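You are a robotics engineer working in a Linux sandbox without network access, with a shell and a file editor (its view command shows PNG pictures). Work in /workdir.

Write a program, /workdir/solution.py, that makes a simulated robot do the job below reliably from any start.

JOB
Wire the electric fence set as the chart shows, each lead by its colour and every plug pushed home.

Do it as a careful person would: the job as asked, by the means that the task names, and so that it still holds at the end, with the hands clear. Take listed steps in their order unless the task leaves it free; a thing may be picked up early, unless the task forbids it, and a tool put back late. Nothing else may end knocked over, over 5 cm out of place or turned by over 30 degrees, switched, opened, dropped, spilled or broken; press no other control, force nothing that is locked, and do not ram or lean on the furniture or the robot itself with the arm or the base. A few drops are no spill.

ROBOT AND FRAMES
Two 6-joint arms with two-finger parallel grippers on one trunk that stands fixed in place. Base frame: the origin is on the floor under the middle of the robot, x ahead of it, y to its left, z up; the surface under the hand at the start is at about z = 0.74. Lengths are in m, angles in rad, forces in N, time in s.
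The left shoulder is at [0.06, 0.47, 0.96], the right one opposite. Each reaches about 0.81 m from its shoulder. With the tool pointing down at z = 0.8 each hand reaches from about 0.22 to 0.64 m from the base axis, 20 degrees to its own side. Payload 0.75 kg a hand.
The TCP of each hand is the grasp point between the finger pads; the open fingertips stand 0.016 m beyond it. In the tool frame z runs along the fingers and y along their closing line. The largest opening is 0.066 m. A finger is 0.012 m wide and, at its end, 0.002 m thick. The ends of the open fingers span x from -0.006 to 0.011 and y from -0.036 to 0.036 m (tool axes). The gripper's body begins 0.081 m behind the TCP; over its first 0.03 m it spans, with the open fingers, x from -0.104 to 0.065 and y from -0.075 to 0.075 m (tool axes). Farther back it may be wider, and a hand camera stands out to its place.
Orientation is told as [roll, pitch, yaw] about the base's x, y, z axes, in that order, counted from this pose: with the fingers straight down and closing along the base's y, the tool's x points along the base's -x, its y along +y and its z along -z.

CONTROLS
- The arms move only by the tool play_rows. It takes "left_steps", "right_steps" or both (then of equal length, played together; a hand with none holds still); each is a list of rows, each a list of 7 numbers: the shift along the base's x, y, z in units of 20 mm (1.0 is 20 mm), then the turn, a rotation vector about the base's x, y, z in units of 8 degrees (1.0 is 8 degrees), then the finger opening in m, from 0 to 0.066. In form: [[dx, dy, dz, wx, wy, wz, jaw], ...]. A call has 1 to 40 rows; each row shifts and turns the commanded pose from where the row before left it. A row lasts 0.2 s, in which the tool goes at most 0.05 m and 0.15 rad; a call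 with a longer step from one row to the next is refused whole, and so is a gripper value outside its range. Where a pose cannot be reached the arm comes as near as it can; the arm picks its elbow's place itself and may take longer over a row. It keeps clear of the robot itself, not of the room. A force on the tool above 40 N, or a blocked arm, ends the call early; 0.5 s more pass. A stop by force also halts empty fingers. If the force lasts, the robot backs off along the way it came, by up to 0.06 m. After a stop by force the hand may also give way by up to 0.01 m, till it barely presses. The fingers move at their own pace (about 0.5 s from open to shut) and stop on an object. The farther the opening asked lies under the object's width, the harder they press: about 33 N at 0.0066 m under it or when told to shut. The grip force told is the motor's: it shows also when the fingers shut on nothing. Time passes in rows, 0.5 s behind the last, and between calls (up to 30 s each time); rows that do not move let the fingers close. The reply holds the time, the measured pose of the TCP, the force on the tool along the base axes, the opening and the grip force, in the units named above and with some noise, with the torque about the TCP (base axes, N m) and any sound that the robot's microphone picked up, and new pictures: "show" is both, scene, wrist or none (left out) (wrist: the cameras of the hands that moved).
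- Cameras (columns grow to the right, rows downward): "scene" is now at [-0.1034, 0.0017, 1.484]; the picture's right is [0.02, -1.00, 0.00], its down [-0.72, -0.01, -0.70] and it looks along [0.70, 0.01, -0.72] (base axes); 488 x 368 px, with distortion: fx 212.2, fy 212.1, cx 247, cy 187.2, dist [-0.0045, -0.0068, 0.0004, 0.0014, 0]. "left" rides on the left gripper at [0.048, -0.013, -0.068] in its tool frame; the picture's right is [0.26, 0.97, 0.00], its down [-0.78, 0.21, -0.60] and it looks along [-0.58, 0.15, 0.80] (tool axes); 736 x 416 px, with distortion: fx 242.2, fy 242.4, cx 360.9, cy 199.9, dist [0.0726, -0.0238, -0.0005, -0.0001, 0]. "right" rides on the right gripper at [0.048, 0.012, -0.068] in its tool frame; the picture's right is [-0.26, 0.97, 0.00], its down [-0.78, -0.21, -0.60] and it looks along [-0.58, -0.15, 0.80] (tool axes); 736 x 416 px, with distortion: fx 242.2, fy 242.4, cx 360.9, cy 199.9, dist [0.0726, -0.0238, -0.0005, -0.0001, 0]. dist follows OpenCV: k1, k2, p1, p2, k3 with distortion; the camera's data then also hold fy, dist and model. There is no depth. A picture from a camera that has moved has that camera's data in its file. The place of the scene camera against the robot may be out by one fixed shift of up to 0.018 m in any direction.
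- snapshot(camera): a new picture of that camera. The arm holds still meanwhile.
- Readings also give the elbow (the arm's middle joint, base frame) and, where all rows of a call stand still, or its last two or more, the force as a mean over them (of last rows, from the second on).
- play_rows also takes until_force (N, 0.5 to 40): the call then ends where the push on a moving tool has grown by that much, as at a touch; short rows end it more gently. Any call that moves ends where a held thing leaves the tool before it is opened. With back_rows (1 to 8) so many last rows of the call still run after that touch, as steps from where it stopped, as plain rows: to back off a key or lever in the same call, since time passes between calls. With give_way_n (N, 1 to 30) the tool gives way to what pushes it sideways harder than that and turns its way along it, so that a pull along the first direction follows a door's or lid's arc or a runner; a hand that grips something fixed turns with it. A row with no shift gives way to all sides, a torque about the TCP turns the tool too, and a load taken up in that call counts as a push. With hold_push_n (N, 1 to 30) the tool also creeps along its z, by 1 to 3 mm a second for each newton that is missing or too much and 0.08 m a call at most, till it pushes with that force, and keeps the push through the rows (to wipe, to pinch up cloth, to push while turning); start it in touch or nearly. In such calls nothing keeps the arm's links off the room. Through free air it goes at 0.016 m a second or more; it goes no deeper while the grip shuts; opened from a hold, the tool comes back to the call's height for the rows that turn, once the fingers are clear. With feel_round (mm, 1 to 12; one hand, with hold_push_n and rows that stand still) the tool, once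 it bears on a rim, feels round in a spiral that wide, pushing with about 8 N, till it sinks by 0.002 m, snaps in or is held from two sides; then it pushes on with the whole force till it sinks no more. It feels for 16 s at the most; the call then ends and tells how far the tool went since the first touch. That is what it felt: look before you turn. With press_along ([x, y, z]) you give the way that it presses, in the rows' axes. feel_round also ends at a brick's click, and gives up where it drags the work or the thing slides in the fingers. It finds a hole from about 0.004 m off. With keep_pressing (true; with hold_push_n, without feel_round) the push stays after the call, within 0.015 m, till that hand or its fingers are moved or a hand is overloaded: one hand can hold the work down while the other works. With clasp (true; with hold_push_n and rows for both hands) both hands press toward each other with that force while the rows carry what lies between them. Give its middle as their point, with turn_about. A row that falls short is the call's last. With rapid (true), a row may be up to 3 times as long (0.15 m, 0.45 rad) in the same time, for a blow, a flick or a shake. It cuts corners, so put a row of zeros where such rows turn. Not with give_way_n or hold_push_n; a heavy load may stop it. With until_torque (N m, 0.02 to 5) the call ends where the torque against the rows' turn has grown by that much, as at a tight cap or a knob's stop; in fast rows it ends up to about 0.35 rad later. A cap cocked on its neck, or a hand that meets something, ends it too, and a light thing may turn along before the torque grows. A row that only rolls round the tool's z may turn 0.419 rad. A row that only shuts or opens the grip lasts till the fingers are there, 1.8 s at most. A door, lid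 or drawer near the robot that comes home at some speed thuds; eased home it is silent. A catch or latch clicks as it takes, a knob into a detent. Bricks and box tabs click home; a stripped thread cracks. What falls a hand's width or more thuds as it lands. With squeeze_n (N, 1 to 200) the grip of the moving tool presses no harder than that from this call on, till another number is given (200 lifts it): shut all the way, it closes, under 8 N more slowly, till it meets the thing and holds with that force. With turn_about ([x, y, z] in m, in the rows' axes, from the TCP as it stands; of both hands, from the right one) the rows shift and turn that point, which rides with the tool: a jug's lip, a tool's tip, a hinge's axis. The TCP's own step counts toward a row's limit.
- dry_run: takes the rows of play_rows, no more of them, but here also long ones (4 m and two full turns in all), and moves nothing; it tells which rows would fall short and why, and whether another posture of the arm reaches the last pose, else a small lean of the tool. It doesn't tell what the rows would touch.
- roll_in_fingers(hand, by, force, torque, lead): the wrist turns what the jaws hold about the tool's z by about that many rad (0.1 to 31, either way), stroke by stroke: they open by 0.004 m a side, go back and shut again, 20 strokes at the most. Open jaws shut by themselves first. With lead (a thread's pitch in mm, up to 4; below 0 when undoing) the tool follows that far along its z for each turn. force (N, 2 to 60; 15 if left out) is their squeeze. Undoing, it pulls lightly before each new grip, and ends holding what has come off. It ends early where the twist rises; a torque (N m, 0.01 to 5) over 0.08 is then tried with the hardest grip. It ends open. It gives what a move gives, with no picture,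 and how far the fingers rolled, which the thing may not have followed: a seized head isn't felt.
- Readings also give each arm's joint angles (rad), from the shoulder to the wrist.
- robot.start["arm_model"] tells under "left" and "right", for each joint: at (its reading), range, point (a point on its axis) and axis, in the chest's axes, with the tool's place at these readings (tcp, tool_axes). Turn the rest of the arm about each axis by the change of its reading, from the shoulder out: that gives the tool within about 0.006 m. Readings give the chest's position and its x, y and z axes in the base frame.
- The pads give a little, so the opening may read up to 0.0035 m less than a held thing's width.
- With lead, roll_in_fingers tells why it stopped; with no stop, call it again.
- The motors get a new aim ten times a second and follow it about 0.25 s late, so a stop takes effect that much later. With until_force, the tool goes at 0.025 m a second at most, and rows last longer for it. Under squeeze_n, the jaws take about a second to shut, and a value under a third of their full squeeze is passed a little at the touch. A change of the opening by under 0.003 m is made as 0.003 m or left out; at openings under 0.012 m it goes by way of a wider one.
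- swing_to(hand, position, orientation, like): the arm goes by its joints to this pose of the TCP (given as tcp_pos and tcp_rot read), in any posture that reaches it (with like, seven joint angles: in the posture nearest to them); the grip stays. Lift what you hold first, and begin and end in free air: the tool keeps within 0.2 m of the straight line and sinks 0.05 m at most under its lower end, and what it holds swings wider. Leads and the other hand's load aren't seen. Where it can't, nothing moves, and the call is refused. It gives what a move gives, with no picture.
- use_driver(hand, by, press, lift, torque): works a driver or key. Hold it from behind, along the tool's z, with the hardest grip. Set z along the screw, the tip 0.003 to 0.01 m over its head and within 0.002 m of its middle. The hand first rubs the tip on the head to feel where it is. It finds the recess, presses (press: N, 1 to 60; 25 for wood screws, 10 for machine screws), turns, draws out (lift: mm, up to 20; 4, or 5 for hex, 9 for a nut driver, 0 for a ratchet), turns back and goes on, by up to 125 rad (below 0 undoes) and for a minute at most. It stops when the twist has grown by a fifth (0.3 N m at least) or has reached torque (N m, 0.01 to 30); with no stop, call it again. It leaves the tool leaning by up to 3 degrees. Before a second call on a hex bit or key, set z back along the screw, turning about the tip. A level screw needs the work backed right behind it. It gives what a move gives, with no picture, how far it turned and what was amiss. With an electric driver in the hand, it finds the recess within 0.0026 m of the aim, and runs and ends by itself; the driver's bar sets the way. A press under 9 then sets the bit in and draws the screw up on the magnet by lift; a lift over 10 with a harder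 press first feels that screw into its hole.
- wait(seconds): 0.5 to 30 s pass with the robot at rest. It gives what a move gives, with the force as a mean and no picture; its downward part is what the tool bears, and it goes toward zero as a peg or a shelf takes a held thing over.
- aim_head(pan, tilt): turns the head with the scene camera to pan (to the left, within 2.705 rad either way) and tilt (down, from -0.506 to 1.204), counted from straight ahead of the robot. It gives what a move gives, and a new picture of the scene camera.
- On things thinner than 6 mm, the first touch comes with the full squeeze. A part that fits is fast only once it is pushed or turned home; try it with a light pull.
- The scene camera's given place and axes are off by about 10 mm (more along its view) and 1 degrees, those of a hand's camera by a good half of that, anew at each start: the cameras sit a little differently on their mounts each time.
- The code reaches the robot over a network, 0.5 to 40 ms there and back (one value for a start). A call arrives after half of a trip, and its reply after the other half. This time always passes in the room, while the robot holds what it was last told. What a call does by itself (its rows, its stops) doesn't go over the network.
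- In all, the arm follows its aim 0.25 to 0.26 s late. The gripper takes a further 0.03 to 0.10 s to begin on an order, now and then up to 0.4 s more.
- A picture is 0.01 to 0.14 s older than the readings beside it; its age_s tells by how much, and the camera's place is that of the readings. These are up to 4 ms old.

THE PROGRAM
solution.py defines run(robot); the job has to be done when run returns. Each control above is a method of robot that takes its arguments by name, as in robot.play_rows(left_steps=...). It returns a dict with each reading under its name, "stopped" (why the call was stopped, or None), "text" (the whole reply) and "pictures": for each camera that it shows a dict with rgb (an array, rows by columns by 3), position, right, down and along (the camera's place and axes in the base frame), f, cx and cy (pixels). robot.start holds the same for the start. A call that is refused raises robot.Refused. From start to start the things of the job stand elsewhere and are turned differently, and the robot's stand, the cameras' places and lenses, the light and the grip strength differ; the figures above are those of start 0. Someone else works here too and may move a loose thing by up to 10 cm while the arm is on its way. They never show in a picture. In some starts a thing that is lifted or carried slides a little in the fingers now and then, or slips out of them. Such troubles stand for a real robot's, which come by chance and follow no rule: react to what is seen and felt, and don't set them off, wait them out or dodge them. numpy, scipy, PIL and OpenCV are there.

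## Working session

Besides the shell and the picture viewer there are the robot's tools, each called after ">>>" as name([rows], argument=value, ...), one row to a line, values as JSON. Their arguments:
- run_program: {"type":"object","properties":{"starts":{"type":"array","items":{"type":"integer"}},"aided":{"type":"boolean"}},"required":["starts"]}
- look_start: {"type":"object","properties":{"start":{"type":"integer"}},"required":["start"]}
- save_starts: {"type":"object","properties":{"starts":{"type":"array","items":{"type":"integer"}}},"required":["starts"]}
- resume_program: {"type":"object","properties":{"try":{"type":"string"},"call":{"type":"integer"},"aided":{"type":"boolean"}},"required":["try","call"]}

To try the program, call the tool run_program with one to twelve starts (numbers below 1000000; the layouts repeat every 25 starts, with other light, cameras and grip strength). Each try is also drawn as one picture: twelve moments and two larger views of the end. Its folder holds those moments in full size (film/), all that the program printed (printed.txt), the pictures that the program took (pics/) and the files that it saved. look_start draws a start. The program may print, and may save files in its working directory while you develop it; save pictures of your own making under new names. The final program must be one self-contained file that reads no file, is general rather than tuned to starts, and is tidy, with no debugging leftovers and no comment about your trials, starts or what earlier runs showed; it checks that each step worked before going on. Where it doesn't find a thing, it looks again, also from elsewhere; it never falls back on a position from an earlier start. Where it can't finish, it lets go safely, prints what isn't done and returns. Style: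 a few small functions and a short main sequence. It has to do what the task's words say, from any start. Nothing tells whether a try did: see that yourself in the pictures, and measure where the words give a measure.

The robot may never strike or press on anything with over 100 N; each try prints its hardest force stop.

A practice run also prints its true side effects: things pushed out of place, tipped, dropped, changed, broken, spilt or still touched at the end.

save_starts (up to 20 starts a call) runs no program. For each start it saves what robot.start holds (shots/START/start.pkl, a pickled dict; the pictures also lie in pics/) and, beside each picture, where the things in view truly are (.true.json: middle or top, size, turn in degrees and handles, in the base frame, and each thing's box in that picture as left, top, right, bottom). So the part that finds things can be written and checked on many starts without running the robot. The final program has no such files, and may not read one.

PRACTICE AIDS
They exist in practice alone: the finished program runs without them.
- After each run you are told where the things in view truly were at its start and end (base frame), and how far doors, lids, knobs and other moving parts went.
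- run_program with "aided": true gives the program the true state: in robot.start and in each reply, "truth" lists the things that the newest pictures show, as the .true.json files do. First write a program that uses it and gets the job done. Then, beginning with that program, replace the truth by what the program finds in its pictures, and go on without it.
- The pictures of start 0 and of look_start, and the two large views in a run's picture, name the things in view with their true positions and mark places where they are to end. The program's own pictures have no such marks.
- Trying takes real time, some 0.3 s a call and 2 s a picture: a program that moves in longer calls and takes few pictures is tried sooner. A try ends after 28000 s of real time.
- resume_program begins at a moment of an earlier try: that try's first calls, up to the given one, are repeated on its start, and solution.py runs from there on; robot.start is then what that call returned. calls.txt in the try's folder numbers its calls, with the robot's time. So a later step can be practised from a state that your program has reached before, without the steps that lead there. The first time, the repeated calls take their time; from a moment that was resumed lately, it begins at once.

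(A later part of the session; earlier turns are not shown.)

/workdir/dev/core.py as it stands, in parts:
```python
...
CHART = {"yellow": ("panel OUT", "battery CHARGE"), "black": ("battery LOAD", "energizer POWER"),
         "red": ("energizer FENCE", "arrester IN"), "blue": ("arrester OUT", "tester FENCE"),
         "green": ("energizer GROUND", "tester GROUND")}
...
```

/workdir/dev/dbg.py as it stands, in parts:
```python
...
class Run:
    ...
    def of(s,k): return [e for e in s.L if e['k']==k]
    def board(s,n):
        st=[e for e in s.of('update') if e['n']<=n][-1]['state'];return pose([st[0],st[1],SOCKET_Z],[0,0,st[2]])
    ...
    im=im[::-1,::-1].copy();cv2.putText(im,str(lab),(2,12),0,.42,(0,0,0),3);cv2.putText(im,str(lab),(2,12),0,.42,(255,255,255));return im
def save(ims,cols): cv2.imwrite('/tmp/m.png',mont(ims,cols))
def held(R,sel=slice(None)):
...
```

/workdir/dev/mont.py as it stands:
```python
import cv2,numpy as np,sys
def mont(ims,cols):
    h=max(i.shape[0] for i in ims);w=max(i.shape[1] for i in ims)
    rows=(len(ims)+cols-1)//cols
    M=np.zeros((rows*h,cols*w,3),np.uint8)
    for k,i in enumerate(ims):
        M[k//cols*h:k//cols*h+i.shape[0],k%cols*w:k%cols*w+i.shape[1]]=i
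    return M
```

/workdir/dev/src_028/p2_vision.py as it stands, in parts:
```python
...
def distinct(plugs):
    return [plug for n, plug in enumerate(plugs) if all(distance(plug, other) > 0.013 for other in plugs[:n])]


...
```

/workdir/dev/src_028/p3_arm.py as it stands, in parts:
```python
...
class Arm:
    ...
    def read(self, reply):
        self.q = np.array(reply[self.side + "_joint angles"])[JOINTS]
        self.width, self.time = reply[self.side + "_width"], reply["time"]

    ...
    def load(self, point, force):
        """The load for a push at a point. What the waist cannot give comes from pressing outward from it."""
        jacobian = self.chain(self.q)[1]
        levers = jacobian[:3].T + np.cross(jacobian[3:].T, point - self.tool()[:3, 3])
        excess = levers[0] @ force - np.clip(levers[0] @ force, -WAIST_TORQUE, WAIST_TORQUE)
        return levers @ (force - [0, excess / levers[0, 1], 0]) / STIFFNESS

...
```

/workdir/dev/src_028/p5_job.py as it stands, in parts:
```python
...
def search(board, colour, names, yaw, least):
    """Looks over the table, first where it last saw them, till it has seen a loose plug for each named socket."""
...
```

>>> run_program(starts=[108,133,158,96,121,146,89,114,47,72,118,29])

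```text
start 108: the program ran to its end; ended at 1217 s after 798 calls; force stops 0; side effects: none; picture: runs/028_start108/film.png
truly, at the start (base frame, m): yellow lead middle [0.305, 0.049, 0.743]; yellow plug middle [0.403, 0.079, 0.746], turned -100.0 degrees; yellow plug middle [0.386, -0.013, 0.746], turned -99.0 degrees; black lead middle [0.315, 0.206, 0.743]; black plug middle [0.41, 0.244, 0.746], turned -96.0 degrees; black plug middle [0.401, 0.15, 0.746], turned -96.0 degrees; red lead middle [0.368, -0.167, 0.744]; red plug middle [0.46, -0.118, 0.746], turned -89.0 degrees; red plug middle [0.462, -0.212, 0.746], turned -89.0 degrees; blue lead middle [0.389, -0.119, 0.743]; blue plug middle [0.476, -0.061, 0.746], turned -83.0 degrees; blue plug middle [0.487, -0.155, 0.746], turned -83.0 degrees; green lead middle [0.292, -0.142, 0.743]; green plug middle [0.439, 0.043, 0.746], turned -90.0 degrees; green plug middle [0.44, -0.327, 0.746], turned -89.0 degrees
truly, at the end (base frame, m): yellow lead middle [0.507, 0.289, 0.768]; yellow plug middle [0.534, 0.2, 0.792], turned -92.0 degrees; yellow plug middle [0.535, 0.33, 0.793], turned -90.0 degrees; black lead middle [0.499, 0.044, 0.767]; black plug middle [0.535, 0.02, 0.793], turned -90.0 degrees; black plug middle [0.535, 0.129, 0.792], turned -88.0 degrees; red lead middle [0.451, -0.157, 0.772]; red plug middle [0.538, -0.1, 0.792], turned -90.0 degrees; red plug middle [0.538, -0.205, 0.792], turned -90.0 degrees; blue lead middle [0.458, -0.325, 0.779]; blue plug middle [0.538, -0.37, 0.792], turned -90.0 degrees; blue plug middle [0.538, -0.265, 0.792], turned -90.0 degrees; green lead middle [0.398, -0.224, 0.758]; green plug middle [0.538, -0.04, 0.792],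 turned -90.0 degrees; green plug middle [0.537, -0.43, 0.792], turned -90.0 degrees
wired 10

start 133: the program ran to its end; ended at 1239 s after 800 calls; force stops 0; side effects: none; picture: runs/028_start133/film.png
truly, at the start (base frame, m): yellow lead middle [0.305, 0.049, 0.743]; yellow plug middle [0.403, 0.079, 0.746], turned -100.0 degrees; yellow plug middle [0.386, -0.013, 0.746], turned -99.0 degrees; black lead middle [0.315, 0.206, 0.743]; black plug middle [0.41, 0.244, 0.746], turned -96.0 degrees; black plug middle [0.401, 0.15, 0.746], turned -96.0 degrees; red lead middle [0.368, -0.167, 0.744]; red plug middle [0.46, -0.118, 0.746], turned -89.0 degrees; red plug middle [0.462, -0.212, 0.746], turned -89.0 degrees; blue lead middle [0.389, -0.119, 0.743]; blue plug middle [0.476, -0.061, 0.746], turned -83.0 degrees; blue plug middle [0.487, -0.155, 0.746], turned -83.0 degrees; green lead middle [0.292, -0.142, 0.743]; green plug middle [0.439, 0.043, 0.746], turned -90.0 degrees; green plug middle [0.44, -0.327, 0.746], turned -89.0 degrees
truly, at the end (base frame, m): yellow lead middle [0.505, 0.29, 0.767]; yellow plug middle [0.536, 0.2, 0.792], turned -92.0 degrees; yellow plug middle [0.535, 0.33, 0.792], turned -89.0 degrees; black lead middle [0.499, 0.044, 0.768]; black plug middle [0.535, 0.02, 0.793], turned -89.0 degrees; black plug middle [0.536, 0.13, 0.792], turned -88.0 degrees; red lead middle [0.448, -0.149, 0.773]; red plug middle [0.538, -0.1, 0.792], turned -90.0 degrees; red plug middle [0.538, -0.205, 0.792], turned -90.0 degrees; blue lead middle [0.459, -0.334, 0.773]; blue plug middle [0.537, -0.37, 0.792], turned -90.0 degrees; blue plug middle [0.538, -0.265, 0.792], turned -89.0 degrees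; green lead middle [0.398, -0.222, 0.756]; green plug middle [0.538, -0.04, 0.792], turned -90.0 degrees; green plug middle [0.538, -0.43, 0.792], turned -90.0 degrees
wired 10

start 158: the program ran to its end; ended at 1218 s after 792 calls; force stops 1, the hardest at 40 N; side effects: none; picture: runs/028_start158/film.png
truly, at the start (base frame, m): yellow lead middle [0.305, 0.049, 0.743]; yellow plug middle [0.403, 0.079, 0.746], turned -100.0 degrees; yellow plug middle [0.386, -0.013, 0.746], turned -99.0 degrees; black lead middle [0.316, 0.206, 0.743]; black plug middle [0.41, 0.243, 0.746], turned -96.0 degrees; black plug middle [0.401, 0.15, 0.746], turned -96.0 degrees; red lead middle [0.368, -0.167, 0.744]; red plug middle [0.46, -0.118, 0.746], turned -89.0 degrees; red plug middle [0.462, -0.212, 0.746], turned -89.0 degrees; blue lead middle [0.389, -0.119, 0.743]; blue plug middle [0.476, -0.061, 0.746], turned -83.0 degrees; blue plug middle [0.487, -0.155, 0.746], turned -83.0 degrees; green lead middle [0.292, -0.142, 0.743]; green plug middle [0.439, 0.043, 0.746], turned -90.0 degrees; green plug middle [0.44, -0.327, 0.746], turned -89.0 degrees
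truly, at the end (base frame, m): yellow lead middle [0.482, 0.281, 0.772]; yellow plug middle [0.534, 0.2, 0.792], turned -92.0 degrees; yellow plug middle [0.535, 0.329, 0.792], turned -87.0 degrees; black lead middle [0.465, 0.06, 0.769]; black plug middle [0.535, 0.02, 0.792], turned -91.0 degrees; black plug middle [0.534, 0.129, 0.792], turned -87.0 degrees; red lead middle [0.45, -0.15, 0.767]; red plug middle [0.537, -0.1, 0.792], turned -90.0 degrees; red plug middle [0.538, -0.205, 0.792], turned -90.0 degrees; blue lead middle [0.472, -0.337, 0.776]; blue plug middle [0.537, -0.37, 0.792], turned -90.0 degrees; blue plug middle [0.538, -0.265, 0.792], turned -89.0 degrees; green lead middle [0.444, -0.167, 0.761]; green plug middle [0.538, -0.04, 0.792], turned -90.0 degrees; green plug middle [0.538, -0.43, 0.792], turned -90.0 degrees
wired 10

start 96: the program ran to its end; ended at 1396 s after 909 calls; force stops 1, the hardest at 40 N; side effects: none; picture: runs/028_start96/film.png
truly, at the start (base frame, m): yellow lead middle [0.317, 0.189, 0.743]; yellow plug middle [0.424, 0.189, 0.746], turned -118.0 degrees; yellow plug middle [0.365, 0.1, 0.746], turned -120.0 degrees; black lead middle [0.343, 0.353, 0.743]; black plug middle [0.443, 0.372, 0.746], turned -107.0 degrees; black plug middle [0.415, 0.282, 0.746], turned -107.0 degrees; red lead middle [0.278, -0.179, 0.744]; red plug middle [0.377, -0.13, 0.746], turned -84.0 degrees; red plug middle [0.363, -0.212, 0.747], turned -79.0 degrees; blue lead middle [0.297, -0.059, 0.743]; blue plug middle [0.368, 0.017, 0.746], turned -70.0 degrees; blue plug middle [0.4, -0.071, 0.746], turned -70.0 degrees; green lead middle [0.257, -0.053, 0.743]; green plug middle [0.388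, 0.147, 0.747], turned -81.0 degrees; green plug middle [0.427, -0.221, 0.746], turned -82.0 degrees
truly, at the end (base frame, m): yellow lead middle [0.407, 0.313, 0.78]; yellow plug middle [0.484, 0.25, 0.791], turned -90.0 degrees; yellow plug middle [0.485, 0.38, 0.792], turned -90.0 degrees; black lead middle [0.418, 0.137, 0.789]; black plug middle [0.485, 0.07, 0.792], turned -92.0 degrees; black plug middle [0.485, 0.18, 0.792], turned -91.0 degrees; red lead middle [0.396, -0.102, 0.776]; red plug middle [0.487, -0.05, 0.792], turned -90.0 degrees; red plug middle [0.487, -0.155, 0.792], turned -89.0 degrees; blue lead middle [0.444, -0.298, 0.768]; blue plug middle [0.487, -0.32, 0.792], turned -90.0 degrees; blue plug middle [0.488, -0.215, 0.792], turned -89.0 degrees; green lead middle [0.345, -0.194, 0.756]; green plug middle [0.488, 0.01, 0.792], turned -90.0 degrees; green plug middle [0.488, -0.38, 0.792], turned -91.0 degrees; tall standard middle [0.475, -0.821, 0.826], turned -90.0 degrees
wired 10

start 121: the program ran to its end; ended at 1380 s after 897 calls; force stops 1, the hardest at 40 N; side effects: none; picture: runs/028_start121/film.png
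truly, at the start (base frame, m): yellow lead middle [0.317, 0.189, 0.743]; yellow plug middle [0.424, 0.189, 0.746], turned -118.0 degrees; yellow plug middle [0.365, 0.1, 0.746], turned -120.0 degrees; black lead middle [0.343, 0.353, 0.743]; black plug middle [0.443, 0.372, 0.746], turned -107.0 degrees; black plug middle [0.416, 0.282, 0.746], turned -107.0 degrees; red lead middle [0.278, -0.179, 0.744]; red plug middle [0.377, -0.13, 0.746], turned -84.0 degrees; red plug middle [0.363, -0.212, 0.747], turned -79.0 degrees; blue lead middle [0.297, -0.059, 0.743]; blue plug middle [0.368, 0.017, 0.746], turned -70.0 degrees; blue plug middle [0.4, -0.071, 0.746], turned -70.0 degrees; green lead middle [0.257, -0.053, 0.743]; green plug middle [0.388, 0.147, 0.747], turned -81.0 degrees; green plug middle [0.427, -0.222, 0.746], turned -82.0 degrees
truly, at the end (base frame, m): yellow lead middle [0.414, 0.31, 0.774]; yellow plug middle [0.484, 0.251, 0.792], turned -92.0 degrees; yellow plug middle [0.486, 0.38, 0.792], turned -89.0 degrees; black lead middle [0.439, 0.095, 0.768]; black plug middle [0.484, 0.07, 0.793], turned -89.0 degrees; black plug middle [0.486, 0.18, 0.792], turned -89.0 degrees; red lead middle [0.396, -0.101, 0.777]; red plug middle [0.488, -0.05, 0.792], turned -90.0 degrees; red plug middle [0.487, -0.155, 0.792], turned -90.0 degrees; blue lead middle [0.448, -0.298, 0.767]; blue plug middle [0.488, -0.32, 0.792], turned -90.0 degrees; blue plug middle [0.487, -0.215, 0.792], turned -89.0 degrees; green lead middle [0.345, -0.199, 0.756]; green plug middle [0.487, 0.01, 0.792], turned -90.0 degrees; green plug middle [0.488, -0.38, 0.792], turned -90.0 degrees; tall standard middle [0.475, -0.821, 0.826], turned -90.0 degrees
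wired 10

start 146: the program ran to its end; ended at 1288 s after 829 calls; force stops 1, the hardest at 40 N; side effects: none; picture: runs/028_start146/film.png
truly, at the start (base frame, m): yellow lead middle [0.317, 0.189, 0.743]; yellow plug middle [0.424, 0.189, 0.746], turned -118.0 degrees; yellow plug middle [0.365, 0.1, 0.746], turned -120.0 degrees; black lead middle [0.343, 0.353, 0.743]; black plug middle [0.443, 0.372, 0.746], turned -107.0 degrees; black plug middle [0.415, 0.282, 0.746], turned -107.0 degrees; red lead middle [0.278, -0.179, 0.744]; red plug middle [0.377, -0.13, 0.746], turned -84.0 degrees; red plug middle [0.363, -0.212, 0.747], turned -79.0 degrees; blue lead middle [0.297, -0.059, 0.743]; blue plug middle [0.368, 0.017, 0.746], turned -70.0 degrees; blue plug middle [0.4, -0.071, 0.746], turned -70.0 degrees; green lead middle [0.257, -0.053, 0.743]; green plug middle [0.388, 0.147, 0.747], turned -81.0 degrees; green plug middle [0.427, -0.221, 0.746], turned -82.0 degrees
truly, at the end (base frame, m): yellow lead middle [0.415, 0.316, 0.773]; yellow plug middle [0.484, 0.251, 0.792], turned -92.0 degrees; yellow plug middle [0.486, 0.38, 0.792], turned -89.0 degrees; black lead middle [0.412, 0.124, 0.772]; black plug middle [0.486, 0.07, 0.792], turned -90.0 degrees; black plug middle [0.485, 0.179, 0.792], turned -88.0 degrees; red lead middle [0.398, -0.099, 0.774]; red plug middle [0.488, -0.05, 0.792], turned -90.0 degrees; red plug middle [0.487, -0.155, 0.792], turned -90.0 degrees; blue lead middle [0.45, -0.298, 0.768]; blue plug middle [0.488, -0.32, 0.792], turned -90.0 degrees; blue plug middle [0.488, -0.215, 0.792], turned -89.0 degrees; green lead middle [0.346, -0.198, 0.756]; green plug middle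 [0.488, -0.38, 0.792], turned -90.0 degrees; tall standard middle [0.475, -0.821, 0.826], turned -90.0 degrees
wired 10

start 89: the program ran to its end; ended at 1166 s after 776 calls; force stops 0; side effects: none; picture: runs/028_start89/film.png
truly, at the start (base frame, m): yellow lead middle [0.376, 0.125, 0.743]; yellow plug middle [0.477, 0.141, 0.746], turned -108.0 degrees; yellow plug middle [0.447, 0.052, 0.746], turned -108.0 degrees; black lead middle [0.382, 0.339, 0.743]; black plug middle [0.481, 0.362, 0.746], turned -104.0 degrees; black plug middle [0.458, 0.271, 0.746], turned -104.0 degrees; red lead middle [0.283, -0.128, 0.744]; red plug middle [0.378, -0.147, 0.747], turned -128.0 degrees; red plug middle [0.347, -0.206, 0.746], turned -117.0 degrees; blue lead middle [0.353, -0.126, 0.743]; blue plug middle [0.409, -0.038, 0.746], turned -61.0 degrees; blue plug middle [0.457, -0.121, 0.746], turned -59.0 degrees; green lead middle [0.285, -0.092, 0.743]; green plug middle [0.428, 0.1, 0.747], turned -88.0 degrees; green plug middle [0.428, -0.269, 0.746], turned -87.0 degrees
truly, at the end (base frame, m): yellow lead middle [0.461, 0.27, 0.775]; yellow plug middle [0.536, 0.2, 0.792], turned -91.0 degrees; yellow plug middle [0.536, 0.33, 0.792], turned -90.0 degrees; black lead middle [0.502, 0.044, 0.77]; black plug middle [0.535, 0.02, 0.793], turned -90.0 degrees; black plug middle [0.535, 0.129, 0.792], turned -88.0 degrees; red lead middle [0.468, -0.182, 0.782]; red plug middle [0.538, -0.1, 0.792], turned -90.0 degrees; red plug middle [0.537, -0.205, 0.792], turned -90.0 degrees; blue lead middle [0.475, -0.29, 0.786]; blue plug middle [0.538, -0.37, 0.792], turned -90.0 degrees; blue plug middle [0.538, -0.265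, 0.792], turned -90.0 degrees; green lead middle [0.43, -0.199, 0.762]; green plug middle [0.538, -0.04, 0.792], turned -90.0 degrees; green plug middle [0.538, -0.43, 0.792], turned -90.0 degrees
wired 10

start 114: the program ran to its end; ended at 1373 s after 898 calls; force stops 0; side effects: none; picture: runs/028_start114/film.png
truly, at the start (base frame, m): yellow lead middle [0.376, 0.126, 0.743]; yellow plug middle [0.477, 0.141, 0.746], turned -108.0 degrees; yellow plug middle [0.447, 0.052, 0.746], turned -108.0 degrees; black lead middle [0.382, 0.339, 0.743]; black plug middle [0.481, 0.363, 0.746], turned -104.0 degrees; black plug middle [0.458, 0.271, 0.746], turned -104.0 degrees; red lead middle [0.283, -0.128, 0.744]; red plug middle [0.378, -0.147, 0.747], turned -128.0 degrees; red plug middle [0.347, -0.206, 0.746], turned -117.0 degrees; blue lead middle [0.353, -0.125, 0.743]; blue plug middle [0.409, -0.038, 0.746], turned -61.0 degrees; blue plug middle [0.457, -0.121, 0.746], turned -59.0 degrees; green lead middle [0.285, -0.092, 0.743]; green plug middle [0.428, 0.1, 0.747], turned -88.0 degrees; green plug middle [0.428, -0.269, 0.746], turned -87.0 degrees
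truly, at the end (base frame, m): yellow lead middle [0.507, 0.289, 0.77]; yellow plug middle [0.536, 0.2, 0.792], turned -91.0 degrees; yellow plug middle [0.536, 0.33, 0.792], turned -90.0 degrees; black lead middle [0.504, 0.044, 0.768]; black plug middle [0.536, 0.02, 0.792], turned -89.0 degrees; black plug middle [0.536, 0.13, 0.792], turned -89.0 degrees; red lead middle [0.46, -0.18, 0.791]; red plug middle [0.538, -0.1, 0.792], turned -89.0 degrees; red plug middle [0.537, -0.205, 0.792], turned -90.0 degrees; blue lead middle [0.467, -0.288, 0.789]; blue plug middle [0.537, -0.37, 0.792], turned -90.0 degrees; blue plug middle [0.538, -0.265, 0.792], turned -90.0 degrees; green lead middle [0.428, -0.23, 0.764]; green plug middle [0.538, -0.04, 0.792], turned -90.0 degrees; green plug middle [0.537, -0.43, 0.792], turned -90.0 degrees
wired 10

start 47: the program ran to its end; ended at 1536 s after 978 calls; force stops 0; side effects: none; picture: runs/028_start47/film.png
truly, at the start (base frame, m): yellow lead middle [0.392, 0.149, 0.743]; yellow plug middle [0.487, 0.185, 0.746], turned -96.0 degrees; yellow plug middle [0.476, 0.092, 0.746], turned -96.0 degrees; black lead middle [0.37, 0.312, 0.743]; black plug middle [0.465, 0.35, 0.746], turned -96.0 degrees; black plug middle [0.456, 0.257, 0.746], turned -96.0 degrees; red lead middle [0.384, -0.2, 0.743]; red plug middle [0.476, -0.152, 0.746], turned -89.0 degrees; red plug middle [0.477, -0.246, 0.746], turned -89.0 degrees; blue lead middle [0.376, -0.024, 0.743]; blue plug middle [0.48, -0.022, 0.746], turned -116.0 degrees; blue plug middle [0.438, -0.107, 0.746], turned -116.0 degrees; green lead middle [0.301, -0.068, 0.743]; green plug middle [0.382, 0.16, 0.747], turned -72.0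 degrees; green plug middle [0.498, -0.188, 0.746], turned -68.0 degrees
truly, at the end (base frame, m): yellow lead middle [0.464, 0.332, 0.773]; yellow plug middle [0.536, 0.25, 0.792], turned -91.0 degrees; yellow plug middle [0.534, 0.38, 0.793], turned -90.0 degrees; black lead middle [0.491, 0.095, 0.768]; black plug middle [0.535, 0.07, 0.793], turned -90.0 degrees; black plug middle [0.536, 0.18, 0.792], turned -89.0 degrees; red lead middle [0.459, -0.119, 0.778]; red plug middle [0.538, -0.155, 0.792], turned -90.0 degrees; red plug middle [0.538, -0.05, 0.792], turned -89.0 degrees; blue lead middle [0.492, -0.298, 0.768]; blue plug middle [0.538, -0.32, 0.792], turned -90.0 degrees; blue plug middle [0.538, -0.215, 0.792], turned -89.0 degrees; green lead middle [0.429, -0.064, 0.77]; green plug middle [0.538, 0.01, 0.792], turned -91.0 degrees; green plug middle [0.493, -0.091, 0.749], turned 66.0 degrees; tall standard middle [0.525, -0.821, 0.826], turned -90.0 degrees
wired 9

start 72: the program ran to its end; ended at 1468 s after 965 calls; force stops 0; side effects: none; picture: runs/028_start72/film.png
truly, at the start (base frame, m): yellow lead middle [0.392, 0.149, 0.743]; yellow plug middle [0.486, 0.185, 0.746], turned -96.0 degrees; yellow plug middle [0.476, 0.092, 0.746], turned -96.0 degrees; black lead middle [0.37, 0.312, 0.743]; black plug middle [0.465, 0.35, 0.746], turned -96.0 degrees; black plug middle [0.455, 0.257, 0.746], turned -96.0 degrees; red lead middle [0.384, -0.2, 0.743]; red plug middle [0.476, -0.152, 0.746], turned -89.0 degrees; red plug middle [0.477, -0.246, 0.746], turned -89.0 degrees; blue lead middle [0.376, -0.024, 0.743]; blue plug middle [0.48, -0.022, 0.746], turned -116.0 degrees; blue plug middle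 [0.438, -0.107, 0.746], turned -116.0 degrees; green lead middle [0.301, -0.068, 0.743]; green plug middle [0.382, 0.16, 0.747], turned -72.0 degrees; green plug middle [0.498, -0.188, 0.746], turned -68.0 degrees
truly, at the end (base frame, m): yellow lead middle [0.486, 0.341, 0.769]; yellow plug middle [0.535, 0.25, 0.792], turned -91.0 degrees; yellow plug middle [0.535, 0.38, 0.793], turned -90.0 degrees; black lead middle [0.498, 0.095, 0.768]; black plug middle [0.535, 0.07, 0.793], turned -89.0 degrees; black plug middle [0.536, 0.18, 0.792], turned -89.0 degrees; red lead middle [0.456, -0.122, 0.785]; red plug middle [0.538, -0.155, 0.792], turned -90.0 degrees; red plug middle [0.538, -0.05, 0.792], turned -89.0 degrees; blue lead middle [0.503, -0.296, 0.767]; blue plug middle [0.538, -0.32, 0.792], turned -90.0 degrees; green lead middle [0.412, -0.051, 0.763]; green plug middle [0.518, -0.08, 0.747], turned -42.0 degrees; tall standard middle [0.525, -0.821, 0.826], turned -90.0 degrees
wired 9

start 118: the program ran to its end; ended at 1695 s after 1099 calls; force stops 0; side effects: none; picture: runs/028_start118/film.png
truly, at the start (base frame, m): yellow lead middle [0.256, 0.183, 0.743]; yellow plug middle [0.35, 0.214, 0.747], turned -101.0 degrees; yellow plug middle [0.338, 0.114, 0.746], turned -106.0 degrees; black lead middle [0.27, 0.257, 0.744]; black plug middle [0.325, 0.339, 0.746], turned -63.0 degrees; black plug middle [0.375, 0.259, 0.746], turned -64.0 degrees; red lead middle [0.266, -0.21, 0.743]; red plug middle [0.364, -0.178, 0.746], turned -99.0 degrees; red plug middle [0.35, -0.271, 0.746], turned -99.0 degrees; blue lead middle [0.293, -0.091, 0.743]; blue plug middle [0.377, -0.03, 0.746], turned -81.0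 degrees; blue plug middle [0.392, -0.123, 0.746], turned -81.0 degrees; green lead middle [0.24, -0.161, 0.742]; green plug middle [0.397, 0.016, 0.746], turned -93.0 degrees; green plug middle [0.377, -0.354, 0.746], turned -93.0 degrees
truly, at the end (base frame, m): yellow lead middle [0.361, 0.295, 0.789]; yellow plug middle [0.435, 0.249, 0.792], turned -87.0 degrees; yellow plug middle [0.435, 0.379, 0.792], turned -88.0 degrees; black lead middle [0.388, 0.16, 0.777]; black plug middle [0.435, 0.07, 0.793], turned -9.0 degrees; black plug middle [0.435, 0.18, 0.792], turned 88.0 degrees; red lead middle [0.381, -0.081, 0.765]; red plug middle [0.438, -0.155, 0.792], turned -90.0 degrees; red plug middle [0.438, -0.05, 0.792], turned -89.0 degrees; blue lead middle [0.391, -0.298, 0.768]; blue plug middle [0.438, -0.32, 0.792], turned -90.0 degrees; blue plug middle [0.438, -0.215, 0.792], turned -89.0 degrees; green lead middle [0.297, -0.19, 0.757]; green plug middle [0.438, 0.01, 0.792], turned -90.0 degrees; green plug middle [0.437, -0.38, 0.792], turned -89.0 degrees; tall standard middle [0.425, -0.821, 0.826], turned -90.0 degrees
wired 10

start 29: the program ran to its end; ended at 1286 s after 788 calls; force stops 1, the hardest at 40 N; side effects: none; picture: runs/028_start29/film.png
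truly, at the start (base frame, m): yellow lead middle [0.337, 0.134, 0.744]; yellow plug middle [0.433, 0.167, 0.746], turned -98.0 degrees; yellow plug middle [0.42, 0.074, 0.746], turned -99.0 degrees; black lead middle [0.391, 0.27, 0.743]; black plug middle [0.467, 0.338, 0.746], turned -76.0 degrees; black plug middle [0.49, 0.247, 0.746], turned -76.0 degrees; red lead middle [0.298, -0.083, 0.746]; red plug middle [0.407, -0.082, 0.746], turned -114.0 degrees; red plug middle [0.352, -0.172, 0.747], turned -120.0 degrees; blue lead middle [0.406, 0.014, 0.742]; blue plug middle [0.498, 0.067, 0.746], turned -89.0 degrees; blue plug middle [0.499, -0.027, 0.746], turned -89.0 degrees; green lead middle [0.334, -0.052, 0.742]; green plug middle [0.491, 0.124, 0.746], turned -93.0 degrees; green plug middle [0.471, -0.245, 0.746], turned -93.0 degrees
truly, at the end (base frame, m): yellow lead middle [0.485, 0.392, 0.768]; yellow plug middle [0.536, 0.3, 0.792], turned -91.0 degrees; yellow plug middle [0.536, 0.43, 0.792], turned -90.0 degrees; black lead middle [0.475, 0.15, 0.77]; black plug middle [0.535, 0.12, 0.792], turned -90.0 degrees; black plug middle [0.536, 0.23, 0.792], turned -89.0 degrees; red lead middle [0.449, -0.048, 0.772]; red plug middle [0.538, 0.0, 0.792], turned -90.0 degrees; red plug middle [0.538, -0.105, 0.792], turned -90.0 degrees; blue lead middle [0.455, -0.236, 0.769]; blue plug middle [0.537, -0.27, 0.792], turned -90.0 degrees; blue plug middle [0.538, -0.165, 0.792], turned -89.0 degrees; green lead middle [0.418, -0.097, 0.758]; green plug middle [0.538, 0.06, 0.792], turned -90.0 degrees; green plug middle [0.538, -0.33, 0.792], turned -90.0 degrees; tall standard middle [0.525, -0.771, 0.826], turned -90.0 degrees
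wired 10
```

```bash
cd /workdir; for s in 47 72; do echo == $s; awk '/ red \(/{p=1} p' runs/028_start$s/log.txt | grep -vE "MISS|  OK|stuck|AGAIN" | sed 's/ touch.*//; s/green lead: /!/' | cut -c1-80 | awk 'NR<=46' | sed 's/|[0-9]* */ /' | paste -sd';' ; done
```

```text
== 47
291 red (-74 -256 1) (-76 -162 2);301 grasp r (-76 -162 1) t30 w11.9 dz1.3;331 arrester IN [-7.0 0.2 14.8] 32 r0;348 red (-76 -257 -17);358 grasp r (-75 -257 -17) t30 w11.9 dz1.5;394 energizer FENCE [-7.6 0.2 14.3] 31 r15;411 blue (-112 -114 -27) (-71 -29 -25);421 grasp r (-112 -114 -27) t30 w11.9 dz0.3;454 arrester OUT [-6.1 0.1 13.0] 31 r0;479 blue (-133 -87 56);489 grasp r (-133 -86 57) t30 w11.9 dz0.4;524 tester FENCE [-5.4 0.2 12.9] 31 r0;557 green (-41 -109 19) (-167 149 14);567 grasp l (-167 149 15) t30 w11.9 dz0.5;605 energizer GROUND [-6.2 -0.3 13.3] 31 r-30;626 green (-41 -110 19);636 grasp r (-33 -107 25) t30 w12.1 dz3.0;653 UNSOUND tester GROUND [5.6 -0.0 17.5] 31;690 UNSOUND tester GROUND [-9.6 0.3 11.2] 45;!the plug would not go in;713 green (-65 -109 21);!the plug is not where it was;723 green (-84 -113 -163);723 TUG (-84 -113 -163) lap 0;!no free stretch of the cord is in reach;731 green (-83 -113 -163);731 DETOUR r grip [-6 0 13] [ 47.  -0. 174.] to (-100 -335 -114);!the plug is not where it was;739 green (-66 -108 16);!the plug is not where it was;745 green (-77 -112 13) (-29 -276 -123);745 TUG (-77 -112 13) lap 1;756 grasp cord w2.2 dz0.3;763 tug done;774 green (-68 -78 148);774 DETOUR r grip [-6 0 13] [ -40.   -9. -150.] to (-100 -328 59);!the plug is not where it was;780 green (-67 -81 -18);792 grasp r (-64 -82 -13) t30 w2.2 dz4.7;811 UNSOUND tester GROUND [-12.2 0.1 6.6] 51;!the plug would not go in;836 green (-54 -99 -177);836 TUG (-54 -99 -177) lap 2;!no free stretch of the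 cord is in reach;840 green (-55 -99 179);840 DETOUR r grip [-6 0 13] [ -40.   -9. -150.] to (-100 -332 71)
== 72
298 red (-74 -256 1) (-75 -162 2);308 grasp r (-75 -162 1) t30 w11.8 dz1.7;337 arrester IN [-6.4 0.1 14.9] 32 r0;353 red (-75 -257 -17);363 grasp r (-75 -256 -17) t30 w11.8 dz2.6;400 energizer FENCE [-7.3 0.0 14.5] 32 r15;429 blue (-112 -113 -26) (-71 -29 -25);439 grasp r (-112 -114 -27) t30 w11.9 dz1.9;471 arrester OUT [-5.3 0.1 14.4] 31 r0;492 blue (-134 -87 56);502 grasp r (-133 -84 57) t30 w11.8 dz0.7;537 tester FENCE [-6.1 0.2 13.6] 31 r0;561 green (-44 -119 16) (-168 149 13);571 grasp l (-168 149 15) t30 w11.9 dz-1.4;611 energizer GROUND [-6.1 -0.4 12.8] 31 r-30;629 green (-44 -119 15);644 grasp r (-35 -117 21) t30 w11.8 dz1.4;661 UNSOUND tester GROUND [3.2 0.5 16.7] 31;728 tester GROUND [-10.8 0.9 9.3] 42 r0;!the plug would not go in;792 green (-62 -122 36);803 grasp r (-61 -118 29) t30 w11.9 dz-0.9;820 UNSOUND tester GROUND [-13.8 0.9 7.2] 51;!the plug would not go in;843 green (-62 -120 3);843 TUG (-62 -120 3) lap 0;854 grasp cord w2.0 dz0.8;860 tug done;867 green (-30 -85 -46);!the plug lies out of reach;869 green (-30 -85 -45);!the plug lies out of reach;871 green (-31 -86 -43);871 TUG (-31 -86 -43) lap 1;!no free stretch of the cord is in reach;875 green (-31 -85 -44);!the plug lies out of reach;877 green (-31 -85 -42);!the plug lies out of reach;879 green (-31 -85 -44);879 TUG (-31 -85 -44) lap 2;!no free stretch of the cord is in reach;883 green (-31 -85 -44);!the plug lies out of reach;885 green (-31 -86 -43);!the plug lies out of reach
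```

```bash
cd /workdir; python3 - <<'E'
import cv2,numpy as np,glob
ims=[]
for r,fs in (('028_start47',['01','05','06','07','11']),('028_start72',['04','05','06','07','11'])):
    for f in fs:
        p=glob.glob('runs/%s/film/%s_*'%(r,f))[0];im=cv2.imread(p);h,w=im.shape[:2]
        c=im[int(h*.40):int(h*.66),int(w*.25):int(w*.75)];c=cv2.resize(c,(600,195),interpolation=cv2.INTER_CUBIC);cv2.putText(c,r[-2:]+' '+p.split('/')[-1],(2,14),0,.5,(0,0,255));ims.append(c)
cv2.imwrite('/tmp/m.png',np.hstack([np.vstack(ims[:5]),np.vstack(ims[5:])]))
E
```

```text
(no output)
```

View /tmp/m.png

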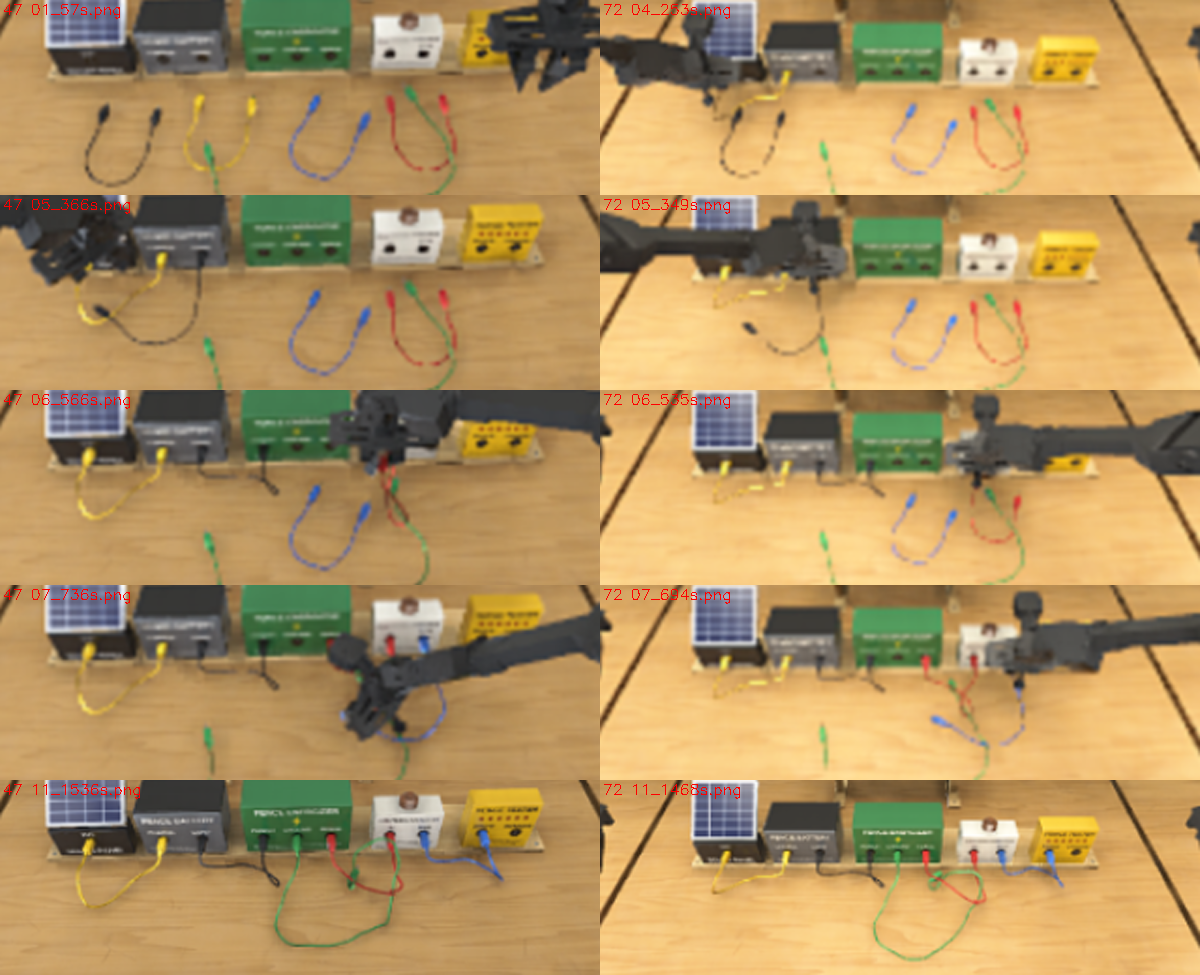

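```bash
cd /workdir/dev
cat > tsurvey.py <<'E'
from dbg import *
S={}
for d in sorted(glob.glob('/workdir/runs/02[5678]_*')):
    R=Run(d.split('/')[-1]);n=R.sv['left']['n'];b=R.board(n);P={c:[] for c in CHART}
    for f in R.of('find'):
        if f['n']<=n: P[f['colour']]=distinct(P[f['colour']]+f['plugs'])
    S[d.split('/')[-1]]=(R.of('update')[3]['state'][:2],P)
pickle.dump(S,open('survey.pkl','wb'))
E
python3 tsurvey.py; python3 - <<'E'
from dbg import *
S=pickle.load(open('survey.pkl','rb'))
for k,(b,P) in sorted(S.items(),key=lambda kv:int(kv[0].split('start')[1])%25):
    L=int(k.split('start')[1])%25
    if any(len(p)!=2 for p in P.values()) or L in (21,22,14): print('L%d'%L,k[1:3],' '.join(c[:3]+str(sorted(int((p[1,3]-b[1])*1e3) for p in P[c])).replace(' ','') for c in CHART if len(P[c])!=2 or L in(21,22,14) and c!='black'))
E
```

```text
L1 27 red[-152]
L7 26 yel[98,106,185] gre[-317]
L14 25 yel[95,183] red[-161,-99] blu[-80,1] gre[-225,142]
L14 26 yel[99,188] red[-97] blu[-79,4] gre[-224,141]
L14 27 yel[93,183] red[-98] blu[-80,4] gre[-227,140]
L14 28 yel[94,182] red[-161,-100] blu[-81,2] gre[-226,140]
L14 28 yel[93,185] red[-98] blu[-81,3] gre[-226,139]
L15 25 yel[81,87,165,170]
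L15 26 yel[83,85,170] blu[-91,-4,0] gre[-337,31,37]
L15 27 blu[-87,-1,0] gre[-333,33,34]
L19 25 yel[109]
L21 25 yel[92,182] red[-224,-141] blu[-83,4] gre[-232,135]
L21 26 yel[92,180] red[-223,-141] blu[-83,2] gre[-232,135]
L21 27 yel[94,181] red[-223,-141] blu[-82,6] gre[-232,136]
L21 28 yel[91,179] red[-223,-141] blu[-84,7] gre[-233,134]
L21 28 yel[91,182] red[-224,-141] blu[-83,4] gre[-232,134]
L21 28 yel[90,180] red[-224,-141] blu[-83,7] gre[-233,134]
L22 25 yel[80,175] red[-258,-164] blu[-114,-30] gre[-203,147]
L22 28 yel[81,174] red[-256,-162] blu[-113,-29] gre[-201,148]
L22 28 yel[84,177] red[-255,-160] blu[-111,-26] gre[-200,157]
L23 26 red[-185]
```

```bash
cd /workdir/dev; python3 - <<'E'
import glob,re
for d in sorted(glob.glob('/workdir/runs/02[35678]_*')):
    L=open(d+'/log.txt').read().split('\n');cur=[]
    out=[]
    for l in L:
        m=re.search(r'grasp ([lr]) (\(.*?\)) t(\d+) w(\S+) dz(\S+)',l)
        if m:
            if any('U' in c for c in cur): out.append(cur)
            cur=[m.group(2)+' w'+m.group(4)[:2]]
        m=re.search(r'(UNSOUND )?(\w+ \w+) \[(\S+) \S+ (\S+)\] (-?\d+)',l)
        if m and ('touch' in l or 'UNS' in l): cur.append(('U' if m.group(1) else '')+'%.0f,%.0f,%s'%(float(m.group(3)),float(m.group(4)),m.group(5)));nm=m.group(2)
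        if '  OK' in l: cur.append('ok '+nm[:3]+nm.split()[1][:2])
        if 'lead:' in l and cur and 'U' in ''.join(cur) and '!' not in cur[-1]: cur.append('!'+l.split('lead: ')[1][:16])
    if any('U' in c for c in cur): out.append(cur)
    for c in out: print(d[-11:].split('/')[-1].replace('start',''),' '.join(c))
E
```

```text
023_10 (-107 132 -40) w11 -6,12,30 ok panOU
023_10 (-61 -107 30) w11 -4,14,30 ok arrOU !the plug is not 
023_10 (-87 -50 43) w11 U11,15,30 U-14,3,30 U-7,8,7 !the plug would n
023_10 (-104 -59 -53) w11 U-5,9,50 -9,9,32 ok tesFE
023_11 (-126 124 -50) w11 -6,13,25 ok panOU
023_11 (-71 -115 -2) w11 -5,13,30 ok arrOU
023_12 (-127 116 -58) w11 -3,14,25 ok panOU
023_12 (-107 -68 18) w11 -3,15,30 ok arrOU
023_6 (-139 118 -59) w12 -5,14,26 ok panOU
023_6 (-57 -148 5) w12 -5,14,30 ok arrOU
023_8 (-175 67 -82) w12 -4,13,29 ok panOU
023_8 (-64 -112 -11) w12 -4,15,30 ok arrOU
023_9 (-126 105 -54) w11 -8,12,24 ok panOU
023_9 (-90 -86 -11) w11 -5,14,30 ok arrOU
025_14 (-106 98 -51) w11 -5,13,30 ok panOU
025_14 (-93 -83 30) w11 -6,14,30 ok arrOU
025_15 (-152 112 -67) w11 -3,13,30 ok panOU
025_15 (-104 -68 -2) w11 U6,16,31 U12,15,30 -1,12,31 ok eneFE
025_15 (-121 -97 -30) w11 -6,13,26 ok arrOU
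025_16 (-163 106 -70) w11 -3,13,30 ok panOU
025_16 (-120 -132 -13) w12 -5,12,29 ok arrOU
025_17 (-149 112 -65) w12 U0,16,8 !a cord holds the
025_17 (-147 96 -107) w12 U-6,14,22 -11,12,41 ok panOU
025_17 (-67 -116 -0) w12 -9,13,30 ok arrOU
025_19 (-185 75 -89) w11 -2,13,29 ok panOU
025_19 (-113 -105 1) w11 -5,14,30 ok arrOU
025_21 (-135 91 -63) w11 -4,12,30 ok panOU
025_21 (-101 -83 17) w12 -2,15,30 ok arrOU
025_21 (-110 -95 -82) w11 U4,14,25 U7,2,10 !the plug would n
025_21 (-111 -77 -56) w12 U4,9,22 -7,11,30 U-9,8,12 !the plug would n
025_22 (-116 134 -44) w11 -6,12,25 ok panOU
025_22 (-112 -114 -27) w11 -6,13,30 ok arrOU
025_23 (-148 136 -56) w11 -4,14,30 ok panOU
025_23 (-66 -175 2) w11 -4,14,30 ok arrOU
025_24 (-113 217 -10) w11 U-4,14,23 U-2,16,22 -5,15,31 ok batCH
025_24 (-133 125 -55) w11 -6,12,29 ok panOU
025_24 (-100 -84 36) w11 -5,13,25 ok arrOU
025_25 (-175 105 -77) w11 -7,13,30 ok panOU
025_25 (-67 -112 -1) w11 -6,13,30 ok arrOU
025_28 (-105 135 -37) w11 -6,12,25 ok panOU
025_28 (-59 -136 4) w11 -5,14,30 ok arrOU
025_33 (-184 82 -84) w11 -8,11,31 ok panOU
025_33 (-64 -115 7) w11 -5,14,30 ok arrOU
026_32 (-148 118 -63) w11 -6,12,31 ok panOU
026_32 (-66 -108 4) w11 -7,13,30 ok arrOU
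026_35 (-108 134 -39) w11 -5,12,31 ok panOU
026_35 (-61 -107 30) w11 -6,14,31 ok arrOU !the plug is not 
026_38 (-148 74 -70) w11 -5,14,31 ok panOU
026_38 (-81 -119 -5) w12 -6,13,30 ok arrOU
026_39 (-107 99 -50) w12 -6,13,31 ok panOU
026_39 (-94 -84 30) w12 -5,14,30 ok arrOU !something is in 
026_40 (-151 110 -67) w12 -7,13,31 ok panOU
026_40 (-103 -138 -1) w11 -5,14,30 ok arrOU
026_42 (-151 113 -65) w11 -5,13,31 ok panOU
026_42 (-65 -115 -0) w11 -11,13,31 ok arrOU
026_43 (-92 163 -13) w12 -5,14,30 ok panOU !something is in 
026_43 (-116 -142 9) w11 -5,13,31 ok arrOU
026_45 (-146 112 -63) w11 -6,13,31 ok panOU
026_45 (-55 -93 18) w11 -5,14,31 ok arrOU
026_46 (-135 89 -61) w11 -6,12,36 ok panOU !the plug is not 
026_46 (-89 276 -20) w11 U-12,13,37 !the plug would n
026_46 (-100 -83 17) w11 -3,13,30 ok arrOU
026_48 (-149 132 -59) w11 -6,13,31 ok panOU
026_48 (-52 -184 4) w12 -1,16,31 ok arrOU
026_49 (-122 123 -47) w11 -8,13,31 ok panOU
026_49 (-96 230 -53) w16 U-16,10,31 !a cord holds the
026_49 (-74 -87 28) w12 -5,14,31 ok arrOU
026_58 (-173 70 -84) w11 -8,12,41 ok panOU
026_58 (-131 285 55) w12 U-8,12,23 -10,11,39 ok enePO
026_58 (-64 -115 6) w11 -4,14,30 ok arrOU
027_51 (-110 127 -40) w12 -5,14,26 ok panOU
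027_51 (-132 -159 -43) w12 U-3,16,22 U-12,11,44 -9,12,31 !the plug would n
027_51 (-132 -160 -36) w12 U-14,9,39 -1,14,30 ok arrIN
027_51 (-74 -109 -6) w12 -7,13,31 ok arrOU
027_52 (-108 135 -42) w11 -8,13,32 ok panOU
027_52 (-60 -108 11) w11 -7,13,32 ok arrOU
027_55 (-167 108 -63) w12 -8,13,32 ok panOU
027_55 (-63 -100 4) w12 -5,13,31 ok arrOU
027_60 (-108 131 -41) w11 -5,10,29 ok panOU
027_60 (-40 315 -11) w11 U4,15,30 -6,11,37 ok batLO
027_60 (-61 -106 30) w11 -5,13,31 ok arrOU
027_63 (-175 35 -98) w12 -7,13,31 ok panOU
027_63 (-82 -119 -5) w11 -6,14,31 ok arrOU
027_64 (-105 97 -49) w12 -7,12,31 ok panOU
027_64 (-93 -84 30) w12 -5,13,31 ok arrOU
027_64 (-124 -19 96) w12 -5,13,31 U-13,-6,52 U-20,4,41 !the plug would n
027_64 (-110 -377 -54) w12 U-12,8,49 -2,13,32 ok tesGR
027_65 (-150 112 -64) w11 -6,14,31 ok panOU
027_65 (-98 -143 -5) w11 -6,13,31 ok arrOU
027_68 (-94 166 -12) w11 -3,14,31 ok panOU !the plug is not 
027_68 (-105 279 -11) w12 U3,19,29 U8,15,31 -1,16,30 ok batLO
027_68 (-115 -136 10) w11 -4,14,31 ok arrOU
027_68 (-97 -278 -8) w11 U-2,11,22 U9,16,31 !stopped in row 1
027_71 (-133 90 -60) w11 -6,12,26 ok panOU
027_71 (-100 -83 17) w11 1,17,30 ok arrOU
027_74 (-126 124 -51) w12 -7,12,31 ok panOU
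027_74 (-105 -83 38) w12 -3,14,27 ok arrOU
027_74 (-99 -343 -3) w12 U0,17,37 -3,16,31 ok tesGR
027_83 (-179 68 -81) w11 -8,10,39 ok panOU
027_83 (-64 -112 -12) w11 -8,13,31 ok arrOU
027_93 (-116 120 -48) w11 -7,13,26 ok panOU !stopped in row 4
027_93 (-78 260 -44) w11 U10,18,31 !a cord holds the
027_93 (-115 -141 9) w11 -6,14,31 ok arrOU
28_108 (-175 64 -80) w11 -2,15,31 ok panOU !something is in 
28_108 (-63 -115 6) w11 -7,13,31 ok arrOU
28_114 (-73 183 -18) w12 U-5,15,18 !a cord holds the
28_114 (-65 174 -34) w12 U-4,12,12 !the plug would n
28_114 (-130 136 -58) w12 -6,12,30 ok panOU
28_114 (-94 -83 30) w12 -6,13,31 ok arrOU
28_118 (-91 162 -13) w11 -4,14,31 ok panOU !something is in 
28_118 (-68 200 -63) w11 U-14,8,30 !the plug would n
28_118 (-74 213 -62) w16 U-14,8,39 !the plug would n
28_118 (-117 -139 8) w11 -5,13,31 ok arrOU
28_121 (-136 91 -60) w11 -8,12,26 ok panOU !the plug is not 
28_121 (-100 -83 16) w11 -2,14,31 ok arrOU
28_133 (-176 69 -80) w12 -9,12,31 ok panOU
28_133 (-64 -114 1) w12 -8,13,31 ok arrOU
28_146 (-136 91 -60) w12 -7,13,26 ok panOU !the plug is not 
28_146 (-100 -82 17) w12 -4,14,30 ok arrOU
28_158 (-172 68 -82) w11 -8,13,31 ok panOU
28_158 (-63 -112 -11) w11 -7,13,31 ok arrOU
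028_29 (-139 113 -52) w11 -5,14,32 ok panOU
028_29 (-52 -87 0) w11 -6,13,31 ok arrOU
028_47 (-125 131 -50) w12 -7,11,32 ok panOU
028_47 (-112 -114 -27) w11 -6,13,31 ok arrOU
028_47 (-33 -107 25) w12 U6,18,31 U-10,11,45 !the plug would n
028_47 (-64 -82 -13) w2. U-12,7,51 !the plug would n
028_72 (-126 130 -50) w11 -6,13,34 ok panOU
028_72 (-112 -114 -27) w11 -5,14,31 ok arrOU
028_72 (-35 -117 21) w11 U3,17,31 -11,9,42 !the plug would n
028_72 (-61 -118 29) w11 U-14,7,51 !the plug would n
028_89 (-107 100 -50) w11 -8,12,31 ok panOU
028_89 (-95 -83 31) w11 -6,13,30 ok arrOU
028_96 (-136 90 -60) w11 -7,13,26 ok panOU !the plug is not 
028_96 (-99 -83 19) w11 -4,14,31 ok arrOU
```

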